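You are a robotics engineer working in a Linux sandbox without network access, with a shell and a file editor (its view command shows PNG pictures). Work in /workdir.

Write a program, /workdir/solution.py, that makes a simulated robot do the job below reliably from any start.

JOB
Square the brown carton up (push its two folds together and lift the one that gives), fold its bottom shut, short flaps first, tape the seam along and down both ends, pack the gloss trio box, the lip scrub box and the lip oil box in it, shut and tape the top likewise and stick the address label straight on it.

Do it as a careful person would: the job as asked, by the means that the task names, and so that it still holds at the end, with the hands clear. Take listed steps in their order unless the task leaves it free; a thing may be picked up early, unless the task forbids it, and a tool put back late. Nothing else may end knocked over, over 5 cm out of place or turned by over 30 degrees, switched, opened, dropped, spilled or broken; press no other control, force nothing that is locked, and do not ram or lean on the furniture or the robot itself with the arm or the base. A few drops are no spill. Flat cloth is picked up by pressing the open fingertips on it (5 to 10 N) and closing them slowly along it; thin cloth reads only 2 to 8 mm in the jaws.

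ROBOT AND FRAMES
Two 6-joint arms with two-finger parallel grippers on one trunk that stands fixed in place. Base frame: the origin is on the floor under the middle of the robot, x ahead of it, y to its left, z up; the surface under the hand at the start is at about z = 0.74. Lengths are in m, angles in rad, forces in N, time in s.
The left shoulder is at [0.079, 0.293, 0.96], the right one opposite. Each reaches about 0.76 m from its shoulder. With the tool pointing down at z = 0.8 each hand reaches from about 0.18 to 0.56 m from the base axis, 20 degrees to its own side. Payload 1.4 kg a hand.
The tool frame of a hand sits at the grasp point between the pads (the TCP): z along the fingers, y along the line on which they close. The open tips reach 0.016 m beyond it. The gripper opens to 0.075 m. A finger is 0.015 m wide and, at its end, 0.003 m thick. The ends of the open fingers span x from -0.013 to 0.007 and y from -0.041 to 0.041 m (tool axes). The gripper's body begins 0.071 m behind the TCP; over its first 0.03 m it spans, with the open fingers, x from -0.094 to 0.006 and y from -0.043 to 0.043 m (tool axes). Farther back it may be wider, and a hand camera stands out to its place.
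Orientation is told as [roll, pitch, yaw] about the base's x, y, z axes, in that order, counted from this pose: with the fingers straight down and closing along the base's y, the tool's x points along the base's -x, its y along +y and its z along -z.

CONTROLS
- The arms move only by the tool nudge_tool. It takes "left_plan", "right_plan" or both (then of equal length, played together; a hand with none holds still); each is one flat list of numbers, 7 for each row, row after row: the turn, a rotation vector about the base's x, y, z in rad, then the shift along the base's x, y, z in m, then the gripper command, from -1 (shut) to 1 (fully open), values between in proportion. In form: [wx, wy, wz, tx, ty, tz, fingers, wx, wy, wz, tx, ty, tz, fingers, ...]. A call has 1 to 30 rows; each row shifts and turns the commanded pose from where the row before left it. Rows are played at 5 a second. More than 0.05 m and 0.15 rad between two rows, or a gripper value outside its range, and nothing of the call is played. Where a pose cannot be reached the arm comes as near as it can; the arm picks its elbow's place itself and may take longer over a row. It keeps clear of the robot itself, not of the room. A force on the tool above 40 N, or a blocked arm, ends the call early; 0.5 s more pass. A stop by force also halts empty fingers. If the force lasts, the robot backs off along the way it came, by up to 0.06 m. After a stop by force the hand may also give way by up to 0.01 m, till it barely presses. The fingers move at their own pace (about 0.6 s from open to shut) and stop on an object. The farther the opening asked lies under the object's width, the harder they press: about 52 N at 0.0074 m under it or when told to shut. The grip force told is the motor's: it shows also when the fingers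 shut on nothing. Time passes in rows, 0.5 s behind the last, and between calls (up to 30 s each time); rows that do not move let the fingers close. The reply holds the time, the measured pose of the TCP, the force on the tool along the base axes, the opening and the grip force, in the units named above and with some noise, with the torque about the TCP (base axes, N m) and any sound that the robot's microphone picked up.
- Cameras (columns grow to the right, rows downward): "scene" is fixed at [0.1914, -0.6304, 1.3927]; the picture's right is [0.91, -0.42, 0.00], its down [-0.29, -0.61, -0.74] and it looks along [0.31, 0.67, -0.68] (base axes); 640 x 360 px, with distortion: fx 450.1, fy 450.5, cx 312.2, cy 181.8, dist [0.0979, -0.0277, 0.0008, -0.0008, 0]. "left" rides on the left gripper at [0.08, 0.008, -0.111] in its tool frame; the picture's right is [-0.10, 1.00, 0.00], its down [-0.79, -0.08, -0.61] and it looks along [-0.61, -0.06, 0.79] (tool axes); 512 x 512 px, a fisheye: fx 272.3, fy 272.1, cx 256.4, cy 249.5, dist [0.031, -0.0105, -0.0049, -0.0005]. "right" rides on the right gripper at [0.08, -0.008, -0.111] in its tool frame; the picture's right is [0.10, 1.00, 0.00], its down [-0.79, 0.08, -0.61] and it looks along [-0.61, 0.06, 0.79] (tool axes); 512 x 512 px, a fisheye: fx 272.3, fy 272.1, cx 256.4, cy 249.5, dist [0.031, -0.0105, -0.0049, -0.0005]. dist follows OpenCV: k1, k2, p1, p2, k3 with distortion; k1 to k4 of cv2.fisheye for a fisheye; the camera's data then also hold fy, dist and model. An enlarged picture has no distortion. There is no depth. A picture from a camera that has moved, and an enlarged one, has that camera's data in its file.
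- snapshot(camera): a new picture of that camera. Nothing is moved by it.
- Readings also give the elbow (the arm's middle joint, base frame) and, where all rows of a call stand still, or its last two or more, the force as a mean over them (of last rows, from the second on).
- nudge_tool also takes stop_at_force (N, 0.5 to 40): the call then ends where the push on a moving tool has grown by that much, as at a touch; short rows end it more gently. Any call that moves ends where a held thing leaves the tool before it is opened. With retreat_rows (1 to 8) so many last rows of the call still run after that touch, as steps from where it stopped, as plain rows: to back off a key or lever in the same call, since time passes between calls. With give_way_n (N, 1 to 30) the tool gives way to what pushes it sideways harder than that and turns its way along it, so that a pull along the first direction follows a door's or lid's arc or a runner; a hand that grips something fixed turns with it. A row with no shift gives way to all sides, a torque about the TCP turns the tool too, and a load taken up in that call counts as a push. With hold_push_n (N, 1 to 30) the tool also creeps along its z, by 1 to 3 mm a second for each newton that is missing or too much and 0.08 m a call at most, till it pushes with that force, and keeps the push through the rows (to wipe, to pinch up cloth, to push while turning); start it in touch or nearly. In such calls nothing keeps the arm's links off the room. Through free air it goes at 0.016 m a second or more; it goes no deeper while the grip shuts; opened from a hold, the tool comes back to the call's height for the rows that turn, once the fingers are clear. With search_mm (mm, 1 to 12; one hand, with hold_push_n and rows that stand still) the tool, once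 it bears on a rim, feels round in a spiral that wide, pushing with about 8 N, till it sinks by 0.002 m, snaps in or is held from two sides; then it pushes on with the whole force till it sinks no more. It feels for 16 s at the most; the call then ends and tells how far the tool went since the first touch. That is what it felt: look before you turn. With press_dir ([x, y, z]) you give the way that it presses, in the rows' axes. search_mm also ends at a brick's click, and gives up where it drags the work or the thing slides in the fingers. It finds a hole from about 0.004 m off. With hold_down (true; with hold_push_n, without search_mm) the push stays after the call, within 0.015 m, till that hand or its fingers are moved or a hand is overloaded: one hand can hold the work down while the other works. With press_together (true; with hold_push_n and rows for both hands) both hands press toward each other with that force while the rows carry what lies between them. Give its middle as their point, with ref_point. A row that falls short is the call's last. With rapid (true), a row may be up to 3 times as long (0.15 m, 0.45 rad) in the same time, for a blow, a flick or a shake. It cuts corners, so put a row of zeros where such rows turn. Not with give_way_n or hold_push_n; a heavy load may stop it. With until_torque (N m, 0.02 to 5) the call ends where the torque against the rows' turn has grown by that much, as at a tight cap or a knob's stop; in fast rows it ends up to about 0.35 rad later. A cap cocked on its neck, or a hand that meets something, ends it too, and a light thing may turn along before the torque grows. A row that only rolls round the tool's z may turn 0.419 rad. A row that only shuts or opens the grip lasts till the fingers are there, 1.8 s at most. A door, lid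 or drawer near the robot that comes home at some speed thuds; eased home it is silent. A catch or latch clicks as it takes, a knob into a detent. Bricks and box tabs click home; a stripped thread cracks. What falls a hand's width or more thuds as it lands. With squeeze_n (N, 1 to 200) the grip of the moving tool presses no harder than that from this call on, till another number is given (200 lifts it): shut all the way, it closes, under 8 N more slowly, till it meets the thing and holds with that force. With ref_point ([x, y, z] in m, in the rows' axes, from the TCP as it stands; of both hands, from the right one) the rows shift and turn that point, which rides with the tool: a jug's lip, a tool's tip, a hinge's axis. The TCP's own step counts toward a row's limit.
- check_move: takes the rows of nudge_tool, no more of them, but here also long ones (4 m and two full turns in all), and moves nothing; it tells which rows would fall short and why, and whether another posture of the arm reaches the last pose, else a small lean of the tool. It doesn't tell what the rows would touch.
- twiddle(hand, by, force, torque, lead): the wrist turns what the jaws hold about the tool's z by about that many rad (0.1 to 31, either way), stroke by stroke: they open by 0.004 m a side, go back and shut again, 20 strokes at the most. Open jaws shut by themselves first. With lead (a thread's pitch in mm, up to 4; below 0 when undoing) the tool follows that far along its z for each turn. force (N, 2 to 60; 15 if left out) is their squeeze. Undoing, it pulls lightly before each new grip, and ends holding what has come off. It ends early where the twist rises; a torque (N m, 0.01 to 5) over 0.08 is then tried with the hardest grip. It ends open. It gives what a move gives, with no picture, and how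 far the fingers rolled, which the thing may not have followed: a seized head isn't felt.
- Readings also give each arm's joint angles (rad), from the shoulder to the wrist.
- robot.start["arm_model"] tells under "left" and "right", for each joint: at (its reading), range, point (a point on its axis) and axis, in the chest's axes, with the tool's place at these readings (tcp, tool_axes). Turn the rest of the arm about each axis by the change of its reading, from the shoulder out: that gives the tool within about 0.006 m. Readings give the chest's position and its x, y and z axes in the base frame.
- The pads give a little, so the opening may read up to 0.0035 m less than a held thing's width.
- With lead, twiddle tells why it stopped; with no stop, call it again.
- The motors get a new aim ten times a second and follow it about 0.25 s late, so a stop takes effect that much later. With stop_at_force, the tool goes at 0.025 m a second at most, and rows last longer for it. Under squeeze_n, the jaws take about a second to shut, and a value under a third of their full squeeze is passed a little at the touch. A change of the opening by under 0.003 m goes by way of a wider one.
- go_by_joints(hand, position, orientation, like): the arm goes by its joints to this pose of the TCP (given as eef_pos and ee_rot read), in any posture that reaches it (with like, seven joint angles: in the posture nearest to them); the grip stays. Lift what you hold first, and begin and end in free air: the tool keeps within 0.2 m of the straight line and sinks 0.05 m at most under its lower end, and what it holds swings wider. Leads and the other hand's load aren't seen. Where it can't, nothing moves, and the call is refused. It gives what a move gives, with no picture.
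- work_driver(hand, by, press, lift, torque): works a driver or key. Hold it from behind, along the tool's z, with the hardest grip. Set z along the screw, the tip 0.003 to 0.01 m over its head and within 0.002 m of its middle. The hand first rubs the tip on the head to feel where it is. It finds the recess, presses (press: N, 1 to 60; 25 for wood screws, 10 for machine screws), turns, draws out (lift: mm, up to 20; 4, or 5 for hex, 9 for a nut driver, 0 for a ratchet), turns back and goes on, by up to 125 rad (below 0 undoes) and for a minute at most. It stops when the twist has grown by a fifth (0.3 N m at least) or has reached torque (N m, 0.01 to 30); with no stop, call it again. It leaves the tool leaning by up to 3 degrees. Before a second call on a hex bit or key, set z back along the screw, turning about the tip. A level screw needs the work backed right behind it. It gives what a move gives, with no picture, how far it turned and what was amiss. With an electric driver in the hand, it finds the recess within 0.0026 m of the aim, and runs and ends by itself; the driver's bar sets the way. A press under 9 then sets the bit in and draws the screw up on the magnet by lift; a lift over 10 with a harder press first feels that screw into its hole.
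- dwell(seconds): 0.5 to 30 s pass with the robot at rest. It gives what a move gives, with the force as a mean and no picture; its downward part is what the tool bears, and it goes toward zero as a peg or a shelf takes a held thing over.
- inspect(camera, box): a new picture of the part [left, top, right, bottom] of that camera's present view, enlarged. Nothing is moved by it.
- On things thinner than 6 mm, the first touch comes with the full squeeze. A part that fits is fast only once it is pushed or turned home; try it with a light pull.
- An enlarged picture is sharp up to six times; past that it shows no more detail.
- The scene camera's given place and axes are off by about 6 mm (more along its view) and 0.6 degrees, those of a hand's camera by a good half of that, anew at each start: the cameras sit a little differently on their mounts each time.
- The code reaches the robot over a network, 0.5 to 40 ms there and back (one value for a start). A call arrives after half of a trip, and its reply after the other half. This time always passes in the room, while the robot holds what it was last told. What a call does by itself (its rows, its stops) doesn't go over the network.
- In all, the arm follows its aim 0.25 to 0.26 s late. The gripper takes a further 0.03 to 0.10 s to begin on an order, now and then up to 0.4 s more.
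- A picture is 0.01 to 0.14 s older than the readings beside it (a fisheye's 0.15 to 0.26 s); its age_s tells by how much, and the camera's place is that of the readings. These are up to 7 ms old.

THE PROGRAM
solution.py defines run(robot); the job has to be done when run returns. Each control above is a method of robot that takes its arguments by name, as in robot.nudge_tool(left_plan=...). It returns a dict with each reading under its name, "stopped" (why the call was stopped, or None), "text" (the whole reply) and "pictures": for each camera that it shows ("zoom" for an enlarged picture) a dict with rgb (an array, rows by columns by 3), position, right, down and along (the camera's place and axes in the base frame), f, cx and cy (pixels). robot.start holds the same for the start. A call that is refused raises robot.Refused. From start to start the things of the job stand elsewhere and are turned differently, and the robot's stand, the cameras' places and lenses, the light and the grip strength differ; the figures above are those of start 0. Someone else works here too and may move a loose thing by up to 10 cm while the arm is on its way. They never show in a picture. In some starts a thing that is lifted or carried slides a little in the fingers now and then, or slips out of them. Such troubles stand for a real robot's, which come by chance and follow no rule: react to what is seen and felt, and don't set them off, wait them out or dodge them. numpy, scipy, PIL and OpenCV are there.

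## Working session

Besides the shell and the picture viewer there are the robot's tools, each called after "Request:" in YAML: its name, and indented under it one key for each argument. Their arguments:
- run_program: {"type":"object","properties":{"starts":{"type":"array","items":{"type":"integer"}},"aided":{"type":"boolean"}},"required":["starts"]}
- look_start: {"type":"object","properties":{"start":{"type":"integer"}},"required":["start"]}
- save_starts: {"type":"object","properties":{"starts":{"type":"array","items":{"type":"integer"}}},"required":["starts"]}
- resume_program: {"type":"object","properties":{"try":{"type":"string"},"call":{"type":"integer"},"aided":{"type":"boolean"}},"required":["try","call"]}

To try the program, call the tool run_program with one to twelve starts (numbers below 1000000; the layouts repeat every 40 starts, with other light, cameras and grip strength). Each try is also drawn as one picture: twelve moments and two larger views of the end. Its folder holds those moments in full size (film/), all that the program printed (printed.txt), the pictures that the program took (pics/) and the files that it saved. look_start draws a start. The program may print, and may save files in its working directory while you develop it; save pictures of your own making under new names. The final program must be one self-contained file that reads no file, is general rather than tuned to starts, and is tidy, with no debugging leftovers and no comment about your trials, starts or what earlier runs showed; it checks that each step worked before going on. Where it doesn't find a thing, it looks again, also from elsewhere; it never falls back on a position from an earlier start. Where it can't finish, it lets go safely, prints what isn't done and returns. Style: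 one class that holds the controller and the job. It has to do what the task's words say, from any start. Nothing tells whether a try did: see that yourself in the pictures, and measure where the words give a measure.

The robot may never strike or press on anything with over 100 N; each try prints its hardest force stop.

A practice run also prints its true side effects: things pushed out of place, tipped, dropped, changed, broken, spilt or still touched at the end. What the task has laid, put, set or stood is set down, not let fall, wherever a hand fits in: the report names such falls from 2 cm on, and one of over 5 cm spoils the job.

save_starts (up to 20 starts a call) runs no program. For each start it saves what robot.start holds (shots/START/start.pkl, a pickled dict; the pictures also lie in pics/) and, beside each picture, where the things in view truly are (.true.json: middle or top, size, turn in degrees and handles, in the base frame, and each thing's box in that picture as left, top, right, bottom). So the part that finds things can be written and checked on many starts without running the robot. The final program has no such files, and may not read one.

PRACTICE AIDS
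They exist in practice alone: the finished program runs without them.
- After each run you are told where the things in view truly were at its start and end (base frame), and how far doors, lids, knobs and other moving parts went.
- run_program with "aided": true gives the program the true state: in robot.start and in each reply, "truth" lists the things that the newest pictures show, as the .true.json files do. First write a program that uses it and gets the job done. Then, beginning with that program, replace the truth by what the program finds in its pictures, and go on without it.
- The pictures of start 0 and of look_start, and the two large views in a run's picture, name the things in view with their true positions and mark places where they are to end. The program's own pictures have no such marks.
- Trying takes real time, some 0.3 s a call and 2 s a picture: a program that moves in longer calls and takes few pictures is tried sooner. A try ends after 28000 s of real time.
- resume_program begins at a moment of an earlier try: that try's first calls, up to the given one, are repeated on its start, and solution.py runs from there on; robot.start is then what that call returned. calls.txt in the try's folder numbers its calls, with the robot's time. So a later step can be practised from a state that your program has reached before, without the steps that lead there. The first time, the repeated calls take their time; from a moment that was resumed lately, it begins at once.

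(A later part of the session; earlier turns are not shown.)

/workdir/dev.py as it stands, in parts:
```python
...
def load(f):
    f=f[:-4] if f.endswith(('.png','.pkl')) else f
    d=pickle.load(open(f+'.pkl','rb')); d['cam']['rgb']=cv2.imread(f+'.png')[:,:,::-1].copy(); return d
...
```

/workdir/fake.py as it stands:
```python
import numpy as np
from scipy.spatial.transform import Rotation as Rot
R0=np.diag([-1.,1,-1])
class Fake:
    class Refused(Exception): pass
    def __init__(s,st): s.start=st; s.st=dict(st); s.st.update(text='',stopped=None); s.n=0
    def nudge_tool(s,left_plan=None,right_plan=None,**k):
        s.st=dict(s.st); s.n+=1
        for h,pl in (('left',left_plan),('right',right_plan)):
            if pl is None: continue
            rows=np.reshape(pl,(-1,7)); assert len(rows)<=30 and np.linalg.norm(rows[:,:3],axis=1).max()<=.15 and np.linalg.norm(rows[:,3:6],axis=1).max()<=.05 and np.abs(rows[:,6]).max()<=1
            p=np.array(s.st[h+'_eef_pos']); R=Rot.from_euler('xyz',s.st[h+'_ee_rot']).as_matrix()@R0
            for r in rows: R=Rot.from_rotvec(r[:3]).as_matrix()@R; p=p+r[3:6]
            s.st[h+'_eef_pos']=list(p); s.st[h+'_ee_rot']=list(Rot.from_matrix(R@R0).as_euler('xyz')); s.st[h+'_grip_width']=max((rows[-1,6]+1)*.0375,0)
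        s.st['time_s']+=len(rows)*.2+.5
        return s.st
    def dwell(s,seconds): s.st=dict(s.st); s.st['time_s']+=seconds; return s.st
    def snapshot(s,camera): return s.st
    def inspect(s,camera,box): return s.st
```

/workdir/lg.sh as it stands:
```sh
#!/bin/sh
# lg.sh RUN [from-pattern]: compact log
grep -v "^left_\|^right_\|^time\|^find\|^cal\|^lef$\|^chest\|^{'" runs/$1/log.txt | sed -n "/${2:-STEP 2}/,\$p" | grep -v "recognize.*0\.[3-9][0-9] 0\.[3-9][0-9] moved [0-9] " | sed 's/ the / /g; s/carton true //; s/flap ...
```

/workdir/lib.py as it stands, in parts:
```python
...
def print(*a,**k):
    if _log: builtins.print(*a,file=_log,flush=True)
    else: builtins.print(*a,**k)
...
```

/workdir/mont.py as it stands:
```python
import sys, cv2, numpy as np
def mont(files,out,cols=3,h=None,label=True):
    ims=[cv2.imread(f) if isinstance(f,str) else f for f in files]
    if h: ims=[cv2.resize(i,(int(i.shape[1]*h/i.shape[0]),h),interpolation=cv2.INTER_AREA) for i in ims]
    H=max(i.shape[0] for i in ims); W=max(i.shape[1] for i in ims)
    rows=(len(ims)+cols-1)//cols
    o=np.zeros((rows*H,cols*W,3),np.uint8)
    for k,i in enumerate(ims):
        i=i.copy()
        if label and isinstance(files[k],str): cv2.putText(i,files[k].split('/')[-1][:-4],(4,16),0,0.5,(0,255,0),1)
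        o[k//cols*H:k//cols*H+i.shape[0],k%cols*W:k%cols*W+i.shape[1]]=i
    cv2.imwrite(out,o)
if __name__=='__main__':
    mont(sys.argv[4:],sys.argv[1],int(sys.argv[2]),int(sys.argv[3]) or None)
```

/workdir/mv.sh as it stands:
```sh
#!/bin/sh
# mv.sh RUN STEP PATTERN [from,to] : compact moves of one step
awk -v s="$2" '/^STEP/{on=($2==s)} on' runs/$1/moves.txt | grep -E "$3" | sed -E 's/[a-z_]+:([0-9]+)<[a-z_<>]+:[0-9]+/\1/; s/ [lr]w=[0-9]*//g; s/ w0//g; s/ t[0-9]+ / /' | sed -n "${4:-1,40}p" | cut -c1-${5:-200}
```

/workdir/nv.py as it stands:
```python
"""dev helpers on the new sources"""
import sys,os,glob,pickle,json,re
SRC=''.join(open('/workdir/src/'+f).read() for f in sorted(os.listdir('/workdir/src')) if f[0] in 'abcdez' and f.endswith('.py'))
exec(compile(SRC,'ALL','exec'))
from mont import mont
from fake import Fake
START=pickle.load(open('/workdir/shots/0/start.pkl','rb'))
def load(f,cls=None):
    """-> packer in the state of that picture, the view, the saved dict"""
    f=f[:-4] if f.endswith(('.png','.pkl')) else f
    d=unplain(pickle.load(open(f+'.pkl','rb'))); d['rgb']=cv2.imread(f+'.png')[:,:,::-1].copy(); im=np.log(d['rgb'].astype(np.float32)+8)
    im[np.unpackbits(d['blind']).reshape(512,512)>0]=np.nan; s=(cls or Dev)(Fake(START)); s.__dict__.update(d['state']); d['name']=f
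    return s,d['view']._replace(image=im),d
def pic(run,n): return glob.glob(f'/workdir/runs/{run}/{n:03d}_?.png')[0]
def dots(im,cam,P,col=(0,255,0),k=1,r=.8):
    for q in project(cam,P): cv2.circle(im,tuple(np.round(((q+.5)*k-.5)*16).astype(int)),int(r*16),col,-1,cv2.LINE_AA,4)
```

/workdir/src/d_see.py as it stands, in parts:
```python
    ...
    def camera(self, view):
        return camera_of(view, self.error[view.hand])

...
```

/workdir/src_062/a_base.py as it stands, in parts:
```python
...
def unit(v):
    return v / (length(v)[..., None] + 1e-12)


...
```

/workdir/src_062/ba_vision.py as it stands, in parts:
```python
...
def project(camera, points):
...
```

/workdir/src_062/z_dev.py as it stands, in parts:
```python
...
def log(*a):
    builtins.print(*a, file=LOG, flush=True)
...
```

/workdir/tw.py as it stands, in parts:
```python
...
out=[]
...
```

```bash
cd /workdir && grep -n "recognize gloss" runs/062_start421/log.txt | head -8 | cut -c1-150; ./mv.sh 062_start421 8 "pick|slide|rake|withdraw|put" 1,22 190; echo; ./lg.sh 062_start423 "STEP 1" 150 | grep -v "fit 0" | head -30;  ./mv.sh 062_start423 10 "pick|slide|rake|withdraw|put" 1,12 190
```

```text
19:  #33 recognize gloss trio box 0.47 0.56 moved 11 err 5,-4 -0.6 at 678,291 -81 locate:1214
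44:  #67 recognize gloss trio box 0.70 0.60 moved 5 err 4,0 0.4 at 678,295 -80 locate:1214
45:  #68 recognize gloss trio box 0.47 0.57 moved 7 err 4,-1 0.2 at 594,288 -81 locate:1214
46:  #69 recognize gloss trio box 0.69 0.60 moved 6 err 9,1 0.7 at 599,290 -81 pick:1362
49:  #72 recognize gloss trio box 0.39 0.24 moved 70 err 21,-20 0.2 at 530,293 -79 locate:1214
50:  #73 recognize gloss trio box 0.61 0.21 moved 23 err 15,1 -1.0 at 525,314 -80 locate:1214
51:  #74 recognize gloss trio box 0.50 0.16 moved 22 err -2,1 -5.7 at 508,314 -85 pick:1362
54:  #77 recognize gloss trio box 0.53 0.24 moved 14 err 14,-8 0.4 at 518,305 -85 locate:1214
427 983 l:685,298,815 lag2,-1,2 F-9,-1,2 off13/2 q0,68,43,32,90,0 btf=-14 bw=92 rbf=91 bbf=90
428 1415 l:682,297,777 lag5,-1,5 F-4,-1,7 off51/6 q0,70,47,27,90,0 bw=92 btf=-14 rbf=91 bbf=90
429 1417 l:641,291,778 lag1,1,4 F9,1,0 off15/3 q-1,58,72,13,90,0 bw=92 rbf=91 btf=-14 bbf=90
430 1417 l:594,287,778 lag2,0,4 F8,1,1 off16/3 q-1,48,90,4,90,0 rbf=91 bw=92 btf=-14 bbf=90 fbf=90
431 1420 l:592,286,819 lag5,1,4 F-1,1,-3 off25/3 q-1,44,88,12,90,0 rbf=91 bw=92 btf=-14 bbf=90 fbf=90
435 1361 l:586,287,820 lag9,1,14 F-3,0,0 off7/2 w75 q8,76,24,82,105,-91 btf=-14 rbf=91 bw=92 bbf=90
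438 1370 l:596,289,798 lag3,1,6 F-5,-1,1 off14/1 w75 q8,78,25,77,105,-92 rbf=91 bw=92 btf=-14 bbf=90 fbf=90
439 775 l:598,289,802 lag1,1,2 F-3,0,1 off12/2 w75 q8,78,25,77,105,-92 rbf=91 bw=92 btf=-14 bbf=90 fbf=90
440 1372 l:597,291,758 lag1,-1,6 F-10,-2,0 off15/2 w75 q8,78,35,67,105,-92 rbf=91 bw=92 bbf=90 btf=-14 fbf=90
441 1373 l:604,292,763 lag-5,-2,1 F-5,-1,3 off22/3 w24 q8,79,32,68,105,-92 rbf=91 bw=92 btf=-14 bbf=90 fbf=90
442 2135 l:605,291,764 lag-1,1,-1 F-1,0,-1 off2/0 w36 q8,79,31,68,105,-92 rbf=91 bw=92 btf=-14 bbf=90 fbf=90
443 2137 l:616,303,868 lag-17,-3,-36 F-2,0,2 off22/3 w36 q9,74,19,80,105,-91 btf=-14 bw=92 rbf=91 bbf=90
444 2135 r:292,-411,1008 lag0,0,0 F0,0,-2 off1/0 w75 q-25,-7,103,69,90,0 btf=-14 bw=92 rbf=91 bbf=90
445 1022 l:320,277,1014 lag-1,1,-4 F4,0,2 off5/2 w74 q-4,-5,102,69,91,1 ftf=-15 btf=-14 rbf=91 bw=92 fbf=90
446 1022 r:297,-410,1013 lag-1,0,-3 F-3,1,-4 off8/2 w75 q-24,-7,102,69,91,0 ftf=-15 btf=-14 rbf=91 bw=92 fbf=90
460 1361 l:525,314,834 lag0,0,0 F7,0,0 off11/4 w74 q7,49,69,63,89,-93 rbf=91 btf=-14 bw=92 bbf=90 fbf=90
463 1370 l:507,314,804 lag1,0,0 F6,0,0 off11/3 w74 q7,48,78,55,90,-88 rbf=91 bw=92 btf=-14 bbf=90 fbf=90
464 1372 l:507,314,764 lag0,0,0 F-1,0,2 off19/2 w74 q7,52,81,48,90,-88 rbf=91 bw=92 bbf=90 btf=-14 fbf=90
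465 1373 l:508,314,763 lag-1,0,1 F-2,0,4 off19/2 w25 q7,52,81,48,90,-88 rbf=91 bw=92 bbf=90 btf=-14 fbf=90
466 2135 l:508,312,763 lag0,2,0 F-1,0,0 off2/0 w37 q7,52,81,47,90,-88 rbf=91 bw=92 bbf=90 btf=-14 fbf=90
467 2137 l:509,313,832 lag0,1,1 F0,0,-3 off19/2 w37 q7,46,75,60,90,-88 rbf=91 btf=-14 bw=92 bbf=90 fbf=90
468 2135 r:293,-411,1009 lag0,0,0 F-1,1,-1 off0/0 w75 q-25,-7,103,69,91,0 rbf=91 btf=-14 bw=92 bbf=90 fbf=90

S1 84 t157
  #30 recognize lip scrub box 0.50 0.37 moved 12 err 5,0 -0.7 at 453,295 -66 locate:1214
  #32 recognize lip oil box 0.60 0.55 moved 10 err 3,-2 -0.5 at 400,93 -57 locate:1214
S2 133 t250
  #38 recognize flat carton 0.74 0.29 moved 24 err -1,1 -0.3 at 396,-235 -94 locate:1214
S3 178 t350
S4 192 t394
S5 232 t495
S6 272 t591
  #57 seam ###########################################################
S7 367 t783
S8 406 t890
  #70 packed 0,0,0 trio 6,-24,-33 -0 scrub -312,95,-33 25 oil -185,-79,-37 -30
S9 448 t996
  #75 packed -3,1,0 trio 6,-24,-33 -0 scrub -1,-34,0 1 oil -185,-74,-37 -30
S10 476 t1054
  #77 recognize lip oil box 0.45 0.57 moved 91 err 4,0 0.1 at 277,170 -30 locate:1214
  #79 recognize lip oil box 0.52 0.58 moved 87 err 5,3 -0.1 at 278,172 -30 locate:1214
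  #81 recognize lip oil box 0.36 0.63 moved 91 err 5,1 -0.0 at 278,170 -30 locate:1214
  #83 recognize lip oil box 0.32 0.66 moved 90 err 4,1 0.1 at 277,171 -30 locate:1214
  #85 recognize lip oil box 0.54 0.61 moved 88 err 4,1 -0.1 at 277,170 -30 locate:1214
TROUBLE T lip oil box does not come within reach ['<lambda>:2124', 'pack:2045', 'fetch:1464']
  #89 recognize lip oil box 0.23 0.05 moved None err 60,70 -0.4 at 333,239 -31 locate:1214
  #99 recognize lip oil box 0.42 0.62 moved 89 err 5,1 -0.0 at 278,170 -30 locate:1214
  #101 recognize lip oil box 0.41 0.62 moved 87 err 6,1 0.2 at 278,171 -30 locate:1214
  #103 recognize lip oil box 0.45 0.45 moved 90 err 1,3 0.1 at 274,172 -30 locate:1214
  #105 recognize lip oil box 0.41 0.67 moved 90 err 4,1 -0.1 at 277,170 -30 locate:1214
  #107 recognize lip oil box 0.43 0.61 moved 89 err 5,1 0.0 at 278,170 -30 locate:1214
TROUBLE T lip oil box does not come within reach ['<lambda>:2124', 'pack:2045', 'fetch:1464']
  #111 recognize lip oil box 0.24 0.07 moved None err 60,69 -0.5 at 332,239 -31 locate:1214
481 983 l:268,167,824 lag0,-2,-1 F0,0,2 off9/2 q-22,-1,143,29,91,-80 rbf=90 ftf=-14 fbf=90 bbf=90 bw=92 btf=-14 lbf=90
482 1415 l:259,170,784 lag9,-4,4 F0,-1,2 off9/1 q-22,7,147,19,91,-80 rbf=90 fbf=90 ftf=-14 bbf=90 bw=92 btf=-14 lbf=90
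483 1417 l:289,201,784 lag9,-1,4 F-3,0,0 off6/2 q-13,9,145,19,91,-80 rbf=90 fbf=90 ftf=-14 bbf=90 bw=92 btf=-14 lbf=90
484 1417 l:317,238,783 lag10,-5,5 F-4,0,0 off7/2 q-5,11,142,19,90,-81 rbf=90 fbf=90 bbf=90 ftf=-14 bw=92 btf=-14
485 1420 l:327,237,828 lag-1,-3,0 F-1,0,-4 off11/2 q-5,3,138,30,90,-81 rbf=90 ftf=-14 fbf=90 bbf=90 bw=92 btf=-14
492 983 l:270,162,824 lag1,0,-1 F-3,2,1 off3/1 q-23,0,142,29,91,-80 rbf=90 ftf=-14 fbf=90 bbf=90 bw=92 btf=-14 lbf=90
493 1415 l:263,167,782 lag9,-5,6 F1,0,3 off9/1 q-23,8,146,19,91,-80 rbf=90 fbf=90 ftf=-14 bbf=90 bw=92 btf=-14 lbf=90
494 1417 l:292,202,784 lag8,-5,5 F-3,0,0 off6/2 q-13,9,145,19,90,-80 rbf=90 fbf=90 ftf=-14 bbf=90 bw=92 btf=-14 lbf=90
495 1417 l:317,236,782 lag10,-4,6 F-4,-1,1 off6/2 q-5,12,142,19,90,-80 rbf=90 fbf=90 bbf=90 ftf=-14 bw=92 btf=-14
496 1420 l:328,235,827 lag-1,-3,1 F0,0,-4 off10/2 q-5,4,137,30,90,-81 rbf=90 ftf=-14 fbf=90 bbf=90 bw=92 btf=-14
503 983 l:268,164,823 lag5,0,0 F0,2,2 off8/2 q-23,0,143,29,92,-79 rbf=90 ftf=-14 fbf=90 bbf=90 bw=92 btf=-14 lbf=90
505 1415 l:268,169,784 lag5,-5,4 F1,-1,4 off11/1 q-22,7,146,18,90,-80 rbf=90 fbf=90 ftf=-14 bbf=90 bw=92 btf=-14 lbf=90
```

```bash
cd /workdir && for r in 062_start418 061_start372 061_start375 062_start419 062_start426; do echo $r; awk '/^STEP/{on=($2==6)} on' runs/$r/moves.txt | grep -B1 "roller aim" | grep -v "^--" | sed -n 5,20p | paste - - | sed -E 's/^.*r:[-0-9,]+ lag([-0-9,]+) F([-0-9,]+) off([0-9]+).*roller aim/F\2 off\3/; s/ handle [-0-9,]+//' | cut -c1-130; done
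```

```text
062_start418
F7,1,-2 off47 -138,-43,72 at -137,-42 side 0 | true gun c -148,3,155 carton -3,-5,1 0,0,0
F13,-3,-4 off51 -126,-44,72 at -116,-48 side 0 | true gun c -138,1,151 carton -3,-6,0 0,0,0
F15,-4,-3 off58 -116,-44,72 at -115,-47 side 2 | true gun c -134,1,151 carton -3,-7,0 0,0,0
F12,-3,-3 off63 -115,-44,72 at -117,-47 side 3 | true gun c -132,2,151 carton -3,-7,0 0,0,0
F6,-2,-8 off61 -117,-33,72 at -116,-32 side 2 | true gun c -128,3,167 carton -3,-8,0 0,0,0
F6,-3,-8 off59 -117,-23,72 at -116,-19 side -2 | true gun c -128,6,180 carton -3,-8,0 0,0,0
F5,-4,-8 off54 -117,-13,72 at -116,-13 side -2 | true gun c -129,6,186 carton -3,-8,0 0,0,0
F3,-2,-8 off47 -117,-3,72 at -118,0 side -2 | true gun c -129,6,199 carton -3,-8,0 0,0,0
061_start372
F5,-2,-3 off37 -138,-43,72 at -137,-43 side 0 | true gun c -143,5,162 carton -7,-3,0 0,0,0
F11,-5,-4 off53 -126,-43,72 at -119,-49 side 3 | true gun c -134,5,158 carton -7,-5,0 0,0,0
F6,-5,-7 off57 -119,-33,72 at -117,-33 side 2 | true gun c -128,4,174 carton -7,-5,0 0,0,0
F5,-5,-8 off59 -119,-23,72 at -118,-24 side 1 | true gun c -128,6,183 carton -7,-5,0 0,0,0
F5,-3,-8 off61 -119,-13,72 at -118,-14 side -1 | true gun c -127,8,193 carton -7,-5,0 0,0,0
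F2,-1,-6 off38 -119,-3,72 at -113,6 side -6 | true gun c -120,11,212 carton -7,-5,0 0,0,0
F-4,0,-6 off31 -119,10,72 at -113,14 side -4 | true gun c -119,10,219 carton -7,-5,0 0,0,0
F-1,0,-8 off43 -115,20,72 at -111,16 side 0 | true gun c -120,8,221 carton -7,-5,0 0,0,0
061_start375
F7,0,-3 off48 -138,-43,72 at -137,-44 side -1 | true gun c -142,5,162 carton -6,-2,0 0,0,0
F12,-4,-2 off55 -126,-43,72 at -122,-44 side 1 | true gun c -134,6,164 carton -6,-5,0 0,0,0
F7,-4,-8 off60 -122,-33,72 at -122,-30 side 2 | true gun c -131,4,178 carton -6,-6,0 0,0,0
F6,-4,-8 off62 -122,-23,72 at -122,-26 side 1 | true gun c -130,6,182 carton -6,-6,0 0,0,0
F5,-5,-8 off61 -122,-13,72 at -122,-10 side 0 | true gun c -130,6,198 carton -6,-6,0 0,0,0
F1,-2,-6 off40 -122,-3,72 at -119,3 side -9 | true gun c -123,13,210 carton -6,-6,0 0,0,0
F-4,-1,-7 off37 -122,10,72 at -116,17 side -7 | true gun c -119,11,225 carton -6,-6,0 0,0,0
F0,0,-8 off53 -118,20,72 at -115,14 side 3 | true gun c -120,6,221 carton -6,-6,0 0,0,0
062_start419
F7,-1,-2 off46 -138,-43,72 at -138,-44 side -1 | true gun c -146,0,155 carton -6,-3,1 0,0,0
F11,-4,-3 off52 -126,-44,72 at -120,-47 side 0 | true gun c -135,1,154 carton -5,-6,0 0,0,0
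F12,-4,-4 off56 -120,-44,72 at -119,-46 side 1 | true gun c -133,0,155 carton -6,-6,0 0,0,0
F13,-4,-4 off62 -119,-44,72 at -119,-46 side 2 | true gun c -132,1,155 carton -6,-7,0 0,0,0
F6,-4,-7 off61 -119,-33,72 at -118,-32 side 1 | true gun c -130,1,168 carton -6,-7,0 0,0,0
F6,-4,-8 off59 -119,-23,72 at -118,-20 side -2 | true gun c -128,4,180 carton -6,-7,0 0,0,0
F5,-4,-8 off54 -119,-13,72 at -118,-11 side -1 | true gun c -129,4,190 carton -6,-7,0 0,0,0
F4,-2,-8 off46 -119,-3,72 at -121,-3 side -1 | true gun c -129,4,198 carton -6,-7,0 0,0,0
062_start426
F6,0,-3 off51 -138,-43,72 at -137,-42 side 0 | true gun c -142,3,160 carton -7,-5,0 0,0,1
F12,-3,-3 off56 -126,-44,72 at -121,-48 side 0 | true gun c -134,1,155 carton -7,-6,0 0,0,1
F12,-3,-4 off60 -121,-44,72 at -120,-47 side 1 | true gun c -133,1,155 carton -7,-6,0 0,0,0
F13,-3,-4 off64 -120,-44,72 at -121,-46 side 3 | true gun c -131,2,156 carton -7,-8,0 0,0,0
F6,-2,-8 off65 -121,-33,72 at -121,-37 side 2 | true gun c -129,2,166 carton -7,-8,0 0,0,0
F5,-2,-8 off61 -121,-23,72 at -120,-22 side -2 | true gun c -128,6,181 carton -7,-8,0 0,0,0
F6,-3,-9 off58 -121,-13,72 at -120,-9 side -2 | true gun c -127,5,194 carton -7,-8,0 0,0,0
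F2,-1,-7 off46 -121,-3,72 at -117,7 side -6 | true gun c -124,8,210 carton -7,-8,0 0,0,0
```

```bash
cd /workdir && cat > t65.py <<'E'
import re,sys,numpy as np
step=sys.argv[1]
for run in sys.argv[2:]:
    on=False; out=[]
    for l in open(f'runs/{run}/moves.txt'):
        if l.startswith('STEP'): on=l.split()[1]==step
        m=on and re.search(r'roller aim (\S+) at (\S+) side (\S+) \| true gun c (\S+) handle (\S+)',l)
        if m:
            c,h=[np.array(eval(m[i]),float) for i in (4,5)]; d=complex(*(h-c)[[0,2]])
            # gun frame mirrored: x toward the nose, y up
            best=None
            r=d/complex(-91.5,-17); r/=abs(r); p=complex(c[0],c[2])+r*complex(141,-50)
            out.append(f'{p.real:.0f},{p.imag-53.5:.0f}/{-np.degrees(np.angle(r)):.0f}')
    seam=[l.split()[2] for l in open(f'runs/{run}/log.txt') if ' seam ' in l]
    print(run,*out[2:11],seam[0][-12:] if seam else '')
E
python3 t65.py 6 $(ls runs | grep -E '^06[12]_'); cat tw.py
```

```text
061_start361 
061_start362 -270,24/129 -261,23/129 -259,34/129 -256,39/129 -257,54/130 -254,78/131 -245,91/129 -244,86/129 -236,84/129 ############
061_start364 -269,26/128 -260,20/127 -257,36/128 -258,44/129 -256,55/129 -251,77/129 -245,84/128 -243,86/127 -228,81/128 
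061_start365 -269,26/128 -260,22/128 -258,36/129 -255,50/130 -255,64/130 -247,82/130 -247,83/129 -244,82/128 -231,81/128 ############
061_start367 -272,27/128 -261,24/128 -257,45/129 -258,53/130 -256,62/130 -250,84/130 -249,85/129 -245,81/127 -232,81/127 ############
061_start368 -271,25/129 -260,19/128 -257,34/129 -256,48/130 -257,59/131 -256,70/130 -252,87/129 -242,82/127 -234,85/129 ############
061_start370 -267,24/127 -261,21/128 -258,37/129 -258,43/129 -257,57/130 -247,81/129 -238,87/127 -242,83/128 -235,79/127 ############
061_start371 -266,21/128 -261,22/129 -257,34/129 -255,44/130 -258,58/131 -247,80/129 -245,95/130 -246,86/129 -238,86/130 ############
061_start372 -270,30/129 -260,25/128 -256,44/130 -257,54/130 -256,64/130 -248,82/130 -246,87/129 -247,89/129 -230,82/127 ############
061_start374 -272,26/129 -260,20/128 -257,40/130 -257,53/131 -256,61/130 -252,80/130 -250,91/130 -246,86/129 -232,84/129 ############
061_start375 -268,29/128 -260,29/128 -258,46/129 -258,52/130 -258,67/129 -250,78/129 -245,90/128 -245,85/127 -229,80/127 ############
061_start376 -273,23/129 -260,15/127 -258,27/128 -256,34/128 -258,47/129 -258,69/130 -254,76/129 -247,86/130 -227,92/129 ############
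062_start417 -270,27/129 -259,21/128 -258,20/128 -260,23/130 -257,36/130 -257,53/131 -256,63/131 -227,83/128 -241,87/129 ############
062_start418 -275,23/129 -263,16/127 -260,18/128 -260,21/130 -256,37/130 -257,51/130 -257,56/130 -257,69/130 -252,79/128 ####.#######
062_start419 -272,20/128 -261,20/128 -259,22/128 -259,23/129 -258,37/129 -257,51/130 -258,61/130 -258,69/130 -253,82/129 ############
062_start420 -270,23/128 -259,19/127 -259,20/128 -260,23/129 -257,39/130 -257,53/130 -256,63/130 -246,84/130 -245,93/129 ############
062_start421 -269,25/128 -261,22/128 -259,22/128 -260,24/129 -256,43/130 -257,58/131 -257,66/131 -244,81/129 -244,87/129 ####.#######
062_start422 -270,33/129 -259,26/128 -259,29/129 -259,31/130 -256,43/130 -256,55/130 -256,68/130 -232,81/127 -244,92/130 ############
062_start423 -270,29/129 -259,24/128 -259,25/129 -259,28/130 -257,40/130 -257,54/131 -256,66/130 -251,77/130 -251,90/130 ############
062_start424 -273,26/129 -260,19/127 -259,22/128 -260,27/130 -258,41/131 -256,56/130 -256,65/130 -254,76/129 -253,83/129 ############
062_start425 
062_start426 -269,28/129 -260,20/128 -259,22/128 -259,26/130 -257,34/129 -257,52/130 -255,64/130 -252,78/129 -255,92/130 ############
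062_start427 -275,26/128 -263,20/128 -259,21/128 -260,24/129 -256,40/130 -258,54/131 -258,62/131 -252,79/130 -251,88/129 ############
062_start428 
from nv import *
# tw.py RUN:N ... : rectified unfolded seam (both pictures N-1 and N)
out=[]
for a in sys.argv[1:]:
    run,ns=a.split(':')
    for n in map(int,ns.split(',')):
        row=[]
        for k,m in ((-1,n-1),(1,n)):
            s,v,d=load(pic(run,m)); c,R,_,_=s.carton; cam=s.camera(v)
            along,across=np.meshgrid(np.arange(0,.185,.0007)*k,np.arange(.045,-.045,-.0007))
            if k<0: along=along[:,::-1]
            P=c+np.stack([np.clip(along,-.1135,.1135),across,TOP-np.maximum(np.abs(along)-.1135,0)],-1)@R.T
            px=project(cam,P).astype(np.float32); row.append(cv2.remap(d['rgb'][:,:,::-1].copy(),px[...,0],px[...,1],cv2.INTER_CUBIC))
        im=np.hstack(row); im=np.clip(im*(150/np.median(im[...,2])),0,255).astype(np.uint8); cv2.putText(im,f'{run[9:]}:{n}',(2,12),0,.45,(255,255,255),1); out.append(im)
while len(out)%2: out.append(out[0]*0)
cv2.imwrite('v/m.png',np.vstack([np.hstack(out[i:i+2]) for i in range(0,len(out),2)]))
```

```bash
cd /workdir && A=""; for r in 062_start417 062_start418 062_start419 062_start420 062_start421 062_start422 062_start423 062_start424 062_start426 062_start427; do n=$(grep " seam " runs/$r/log.txt | awk '{print $1}' | tr -d '#' | head -1); A="$A $r:$n"; done; python3 tw.py $A; python3 -c "
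import cv2; im=cv2.imread('v/m.png'); cv2.imwrite('v/m.png',cv2.resize(im,None,fx=1.5,fy=1.5))"
```

```text
(no output)
```

View /workdir/v/m.png

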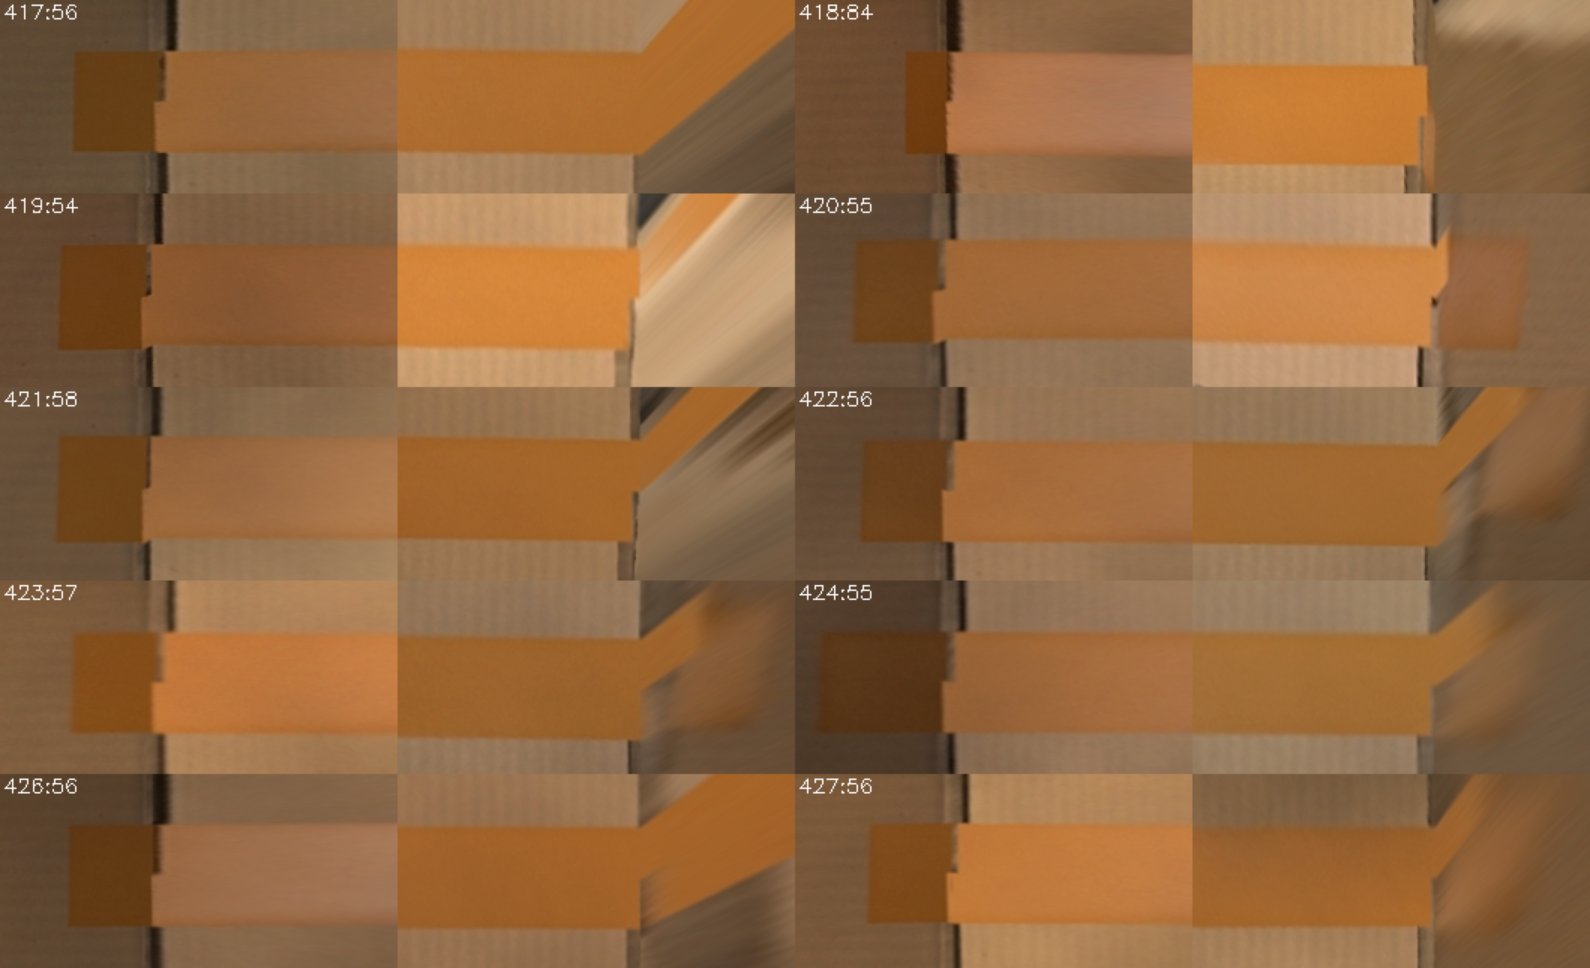

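```bash
cd /workdir; for r in 062_start424 062_start419; do for st in 6 13; do echo $r $st; awk -v s=$st '/^STEP/{on=($2==s)} on' runs/$r/moves.txt | grep -B1 "roller aim" | grep -v "^--" | sed -n 5,18p | paste - - | sed -E 's/^.*r:[-0-9,]+ lag([-0-9,]+) F([-0-9,]+) off([0-9]+).*roller aim/F\2 off\3/' | cut -c1-150; done; done; python3 - <<'E'
import pickle,glob
d=pickle.load(open(glob.glob('/workdir/runs/062_start419/step6.pkl')[0],'rb'))
print(d['truth']['red tape gun']); print([k for k in d['truth']])
E
```

```text
062_start424 6
F6,-1,-3 off49 -138,-43,72 at -139,-44 side 1 | true gun c -146,2,158 handle -101,1,242 carton -7,-4,0 0,0,0
F12,-2,-3 off55 -126,-44,72 at -118,-48 side 0 | true gun c -135,3,154 handle -92,3,239 carton -7,-6,1 0,0,0
F13,-4,-4 off61 -118,-44,72 at -117,-48 side 2 | true gun c -133,3,155 handle -89,3,239 carton -7,-7,0 0,0,0
F12,-3,-5 off64 -117,-44,72 at -119,-47 side 3 | true gun c -131,3,156 handle -84,4,239 carton -7,-7,0 0,0,0
F7,-2,-8 off61 -119,-33,72 at -118,-33 side 3 | true gun c -128,3,169 handle -80,2,252 carton -7,-7,0 0,0,0
F6,-2,-7 off57 -119,-23,72 at -117,-17 side -2 | true gun c -127,7,185 handle -80,4,268 carton -7,-8,0 0,0,0
F7,-3,-8 off53 -119,-13,72 at -117,-9 side -2 | true gun c -127,6,194 handle -80,4,277 carton -7,-8,0 0,0,0
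062_start424 13
F6,0,-4 off50 -138,-43,72 at -136,-43 side 0 | true gun c -142,2,160 handle -98,0,244 carton -5,-4,-1 0,0,0
F10,-4,-5 off50 -126,-44,72 at -118,-46 side 0 | true gun c -131,0,159 handle -86,0,243 carton -5,-4,-1 0,0,0
F12,-4,-6 off53 -118,-44,72 at -117,-44 side 0 | true gun c -129,0,161 handle -82,0,244 carton -5,-4,-1 0,0,0
F12,-4,-6 off53 -117,-44,72 at -117,-44 side 0 | true gun c -128,0,161 handle -80,0,244 carton -5,-4,-1 0,0,0
F6,-5,-9 off49 -117,-33,72 at -118,-27 side -4 | true gun c -125,4,178 handle -77,1,260 carton -5,-4,-1 0,0,0
F8,-2,-9 off47 -117,-23,72 at -118,-21 side -4 | true gun c -126,4,184 handle -79,2,266 carton -5,-4,-1 0,0,0
F7,-2,-8 off44 -117,-13,72 at -118,-12 side -2 | true gun c -126,3,193 handle -78,2,275 carton -5,-4,-1 0,0,0
062_start419 6
F7,-1,-2 off46 -138,-43,72 at -138,-44 side -1 | true gun c -146,0,155 handle -103,-3,239 carton -6,-3,1 0,0,0
F11,-4,-3 off52 -126,-44,72 at -120,-47 side 0 | true gun c -135,1,154 handle -91,-1,239 carton -5,-6,0 0,0,0
F12,-4,-4 off56 -120,-44,72 at -119,-46 side 1 | true gun c -133,0,155 handle -89,-1,239 carton -6,-6,0 0,0,0
F13,-4,-4 off62 -119,-44,72 at -119,-46 side 2 | true gun c -132,1,155 handle -87,-1,239 carton -6,-7,0 0,0,0
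F6,-4,-7 off61 -119,-33,72 at -118,-32 side 1 | true gun c -130,1,168 handle -84,-1,252 carton -6,-7,0 0,0,0
F6,-4,-8 off59 -119,-23,72 at -118,-20 side -2 | true gun c -128,4,180 handle -81,0,263 carton -6,-7,0 0,0,0
F5,-4,-8 off54 -119,-13,72 at -118,-11 side -1 | true gun c -129,4,190 handle -82,0,273 carton -6,-7,0 0,0,0
062_start419 13
F6,-1,-4 off46 -138,-43,72 at -137,-44 side 0 | true gun c -142,-1,157 handle -98,-4,241 carton -2,-2,-1 0,0,0
F11,-5,-5 off51 -126,-44,72 at -120,-45 side 0 | true gun c -132,-4,157 handle -89,-8,242 carton -2,-2,-1 0,0,0
F12,-5,-6 off53 -120,-44,72 at -119,-44 side 0 | true gun c -130,-3,159 handle -84,-6,242 carton -2,-2,-1 0,0,0
F10,-4,-5 off54 -119,-44,72 at -119,-44 side -1 | true gun c -129,-4,159 handle -83,-6,242 carton -2,-2,-1 0,0,0
F7,-4,-8 off46 -119,-33,72 at -119,-27 side -3 | true gun c -125,0,175 handle -78,-3,257 carton -2,-2,-1 0,0,0
F7,-2,-9 off44 -119,-23,72 at -120,-22 side -2 | true gun c -127,1,180 handle -80,-2,263 carton -2,-2,-1 0,0,0
F6,-3,-9 off45 -119,-13,72 at -120,-15 side 1 | true gun c -128,-2,188 handle -81,-5,270 carton -2,-2,-1 0,0,0
{'name': 'red tape gun', 'centre': [0.477, -0.604, 0.769], 'size': [0.307, 0.125, 0.058], 'yaw': 13.0, 'tilt': 0, 'foot_top_z': [0.74, 0.798], 'handles': [[0.39, -0.641, 0.769]]}
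['brown carton', 'gloss trio box', 'brown carton inside', 'lip scrub box', 'lip oil box', 'address label', 'brown carton left bottom flap', 'brown carton front bottom flap', 'brown carton left wall', 'brown carton back bottom flap', 'brown carton back wall', 'brown carton left top flap', 'brown carton front top flap', 'brown carton back top flap', 'label feeder', 'red tape gun', 'carton leaflet', 'pink t-shirt', 'brown carton right bottom flap', 'brown carton right wall', 'brown carton right top flap']
```

```bash
cd /workdir && grep -h "^stopped" runs/06[012]_*/log.txt | sed -E 's/^stopped [0-9]+ //; s/row [0-9]+/row/' | cut -c1-150 | sort | uniq -c | sort -rn | head -20; grep -n "^stopped" runs/062_start418/log.txt | head -4 | cut -c1-140; n=$(grep "^stopped" runs/062_start418/log.txt | head -1 | awk '{print $2}'); grep -E "^$n|^ *$n" runs/062_start418/calls.txt | cut -c1-300
```

```text
      4 roll_on:2309<lay_tape:1942<tape:1989 stopped in row (right hand): the arm was blocked; the commanded pose
      4 open_tube:1567<square:1521<logged:2317 stopped in row (left hand): the arm was blocked (hand on something o
      2 roll_on:2309<lay_tape:1941<tape:1989 stopped in row (right hand): the arm was blocked; the commanded pose
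      2 logged:2317<work:2152<run:2328 stopped in row (right hand): the arm was blocked; the commanded pos
      1 work:2152<run:2328<<module>:74 stopped in row (right hand): the held thing left the tool; the comma
      1 withdraw:2132<work:2152<run:2328 stopped in row (right hand): the held thing left the tool; the comm
      1 tape:1986<logged:2317<work:2152 stopped in row (right hand): the held thing left the tool; the comma
      1 tape:1985<logged:2317<work:2152 stopped in row (left hand): the arm was blocked (hand on something o
      1 take_gun:1868<tape:1983<logged:2329 stopped in row (right hand): the held thing left the tool; the comm
      1 take_gun:1866<tape:1980<logged:2317 stopped in row (right hand): the held thing left the tool; the comm
      1 stow:2018<pack:2046<logged:2329 stopped in row (left hand): the held thing left the tool; the comman
      1 open_tube:1570<square:1521<logged:2317 stopped in row (right hand): the force on the tool passed its limit 
      1 open_tube:1569<square:1521<logged:2320 stopped in row (right hand): the force on the tool passed its limit 
      1 open_tube:1569<square:1521<logged:2320 stopped in row (left hand): the arm was blocked (hand on something o
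      1 open_tube:1567<square:1521<logged:2317 stopped in row (right hand): the force on the tool passed its limit 
      1 logged:2317<work:2152<run:2328 stopped in row (right hand): the held thing left the tool; the comm
      1 fetch:1462<pack:2045<logged:2329 stopped in row (left hand): the held thing left the tool; the comman
      1 fetch:1461<pack:2036<logged:2317 stopped in row (left hand): the held thing left the tool; the comma
38:stopped 401 roll_on:2309<lay_tape:1941<tape:1989 stopped in row 5 (right hand): the arm was blocked; the commanded pose
39:stopped 402 roll_on:2309<lay_tape:1941<tape:1989 stopped in row 3 (right hand): the arm was blocked; the commanded pose
40:stopped 403 roll_on:2309<lay_tape:1942<tape:1989 stopped in row 5 (right hand): the arm was blocked; the commanded pose
41:stopped 404 roll_on:2309<lay_tape:1942<tape:1989 stopped in row 3 (right hand): the arm was blocked; the commanded pose
401 848.2 s nudge_tool
```

```bash
cd /workdir && awk '/^STEP/{on=($2==6)} on' runs/062_start418/moves.txt | grep -B1 "roller aim" | grep -v "^--" | sed -n 15,34p | paste - - | sed -E 's/^([0-9]+).*r:[-0-9,]+ lag([-0-9,]+) F([-0-9,]+) off([0-9\/]+) w[0-9]+ (q[-0-9,]+).*roller aim/\1 F\3 off\4 \5/; s/\| true.*//' | cut -c1-150; echo; for r in runs/062_start4{17,19,20,21,22,23,24,26,27}; do grep -h "roll_on" $r/moves.txt | sed -E 's/^.*r:[-0-9,]+ lag[-0-9,]+ F[-0-9,]+ off([0-9]+)\/([0-9]+).*/\1 \2/' | sort -n | tail -2 | tr '\n' ';'; grep -h "roll_on" $r/moves.txt | sed -E 's/^.*r:[-0-9,]+ lag[-0-9,]+ F[-0-9,]+ off([0-9]+)\/([0-9]+).*/\2 \1/' | sort -n | tail -1; done; grep -h "open_tube" runs/062_start41[79]/moves.txt | grep -o "off[0-9]*/[0-9]*" | tr -d 'of' | sort -n | tail -4 | tr '\n' ' '
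```

```text
398 F6,-3,-8 off59/13 q8,-1,112,-2,44,-32 -117,-23,72 at -116,-19 side -2 
399 F5,-4,-8 off54/11 q8,-1,111,-1,44,-32 -117,-13,72 at -116,-13 side -2 
400 F3,-2,-8 off47/6 q8,-1,108,2,44,-32 -117,-3,72 at -118,0 side -2 
402 F1,-1,-2 off0/0 q8,-1,105,6,46,-30 -117,10,72 at -113,10 side 4 
404 F-1,0,-2 off0/0 q9,-1,104,6,46,-31 -113,20,72 at -109,13 side -3 
405 F6,0,-1 off42/9 q10,-3,106,6,46,-30 -100,18,72 at -94,18 side -4 
406 F5,0,4 off10/2 q10,-6,109,5,46,-30 -96,12,72 at -86,14 side -1 
407 F-4,0,-2 off28/8 q10,-5,109,5,46,-29 -88,12,74 at -85,11 side 2 
408 F5,-1,4 off34/9 q11,-5,108,6,48,-28 -74,12,75 at -81,12 side 1 
409 F4,-1,5 off34/8 q12,-6,109,6,48,-25 -56,12,77 at -59,12 side -1 

65 13;66 15;15 66
61 14;62 15;15 62
63 12;64 13;13 64
61 13;66 14;14 66
64 13;64 14;14 64
62 14;63 15;15 63
61 13;64 14;14 64
64 14;65 12;14 64
61 13;62 14;14 62
86/20 95/20 102/24 107/23 
```

```bash
cd /workdir && ls runs/062_start419/film | tr '\n' ' '; python3 - <<'E'
from nv import *
out=[]
for run in ['062_start417','062_start419','062_start420','062_start422','062_start424','062_start426','062_start427','062_start418']:
    L=open(f'runs/{run}/log.txt').read(); i=L.index('STEP 14'); n0=int(re.findall(r'#(\d+)',L[:i])[-1])
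    fs=sorted(glob.glob(f'runs/{run}/[0-9]*_?.png')); row=[]
    for k in (-1,1):
        best=(-1,None)
        for f in fs[n0-4:]:
            s,v,d=load(f); c,R,_,_=s.carton; cam=s.camera(v); mid=c+R[:,0]*k*.1135
            px=project(cam,mid[None])[0]
            if not (20<px[0]<490 and 20<px[1]<490) or np.isnan(v.image[int(px[1]),int(px[0]),0]): continue
            q=unit(cam.p-mid)@R[:,0]*k
            if q>best[0]: best=(q,f)
        if best[1] is None: row.append(np.zeros((260,200,3),np.uint8)); continue
        s,v,d=load(best[1]); c,R,_,_=s.carton; cam=s.camera(v)
        y,z=np.meshgrid(np.linspace(-.05,.05,200),np.linspace(.065,-.065,260)); P=c+np.stack([y*0+k*.1135,y,z],-1)@R.T
        px=project(cam,P).astype(np.float32); im=cv2.remap(d['rgb'][:,:,::-1].copy(),px[...,0],px[...,1],cv2.INTER_CUBIC)
        im=np.clip(im*(150/np.median(im[...,2])),0,255).astype(np.uint8); cv2.putText(im,f'{run[9:]} {k} {best[0]:.2f}',(2,12),0,.45,(255,255,255),1); row.append(im)
    out.append(np.hstack(row))
cv2.imwrite('v/m.png',np.vstack([np.hstack(out[:4]),np.hstack(out[4:])]))
E
```

```text
00_0s.png 01_36s.png 02_92s.png 03_175s.png 04_250s.png 05_396s.png 06_608s.png 07_833s.png 08_1031s.png 09_1209s.png 10_1491s.png 11_1677s.png 
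```

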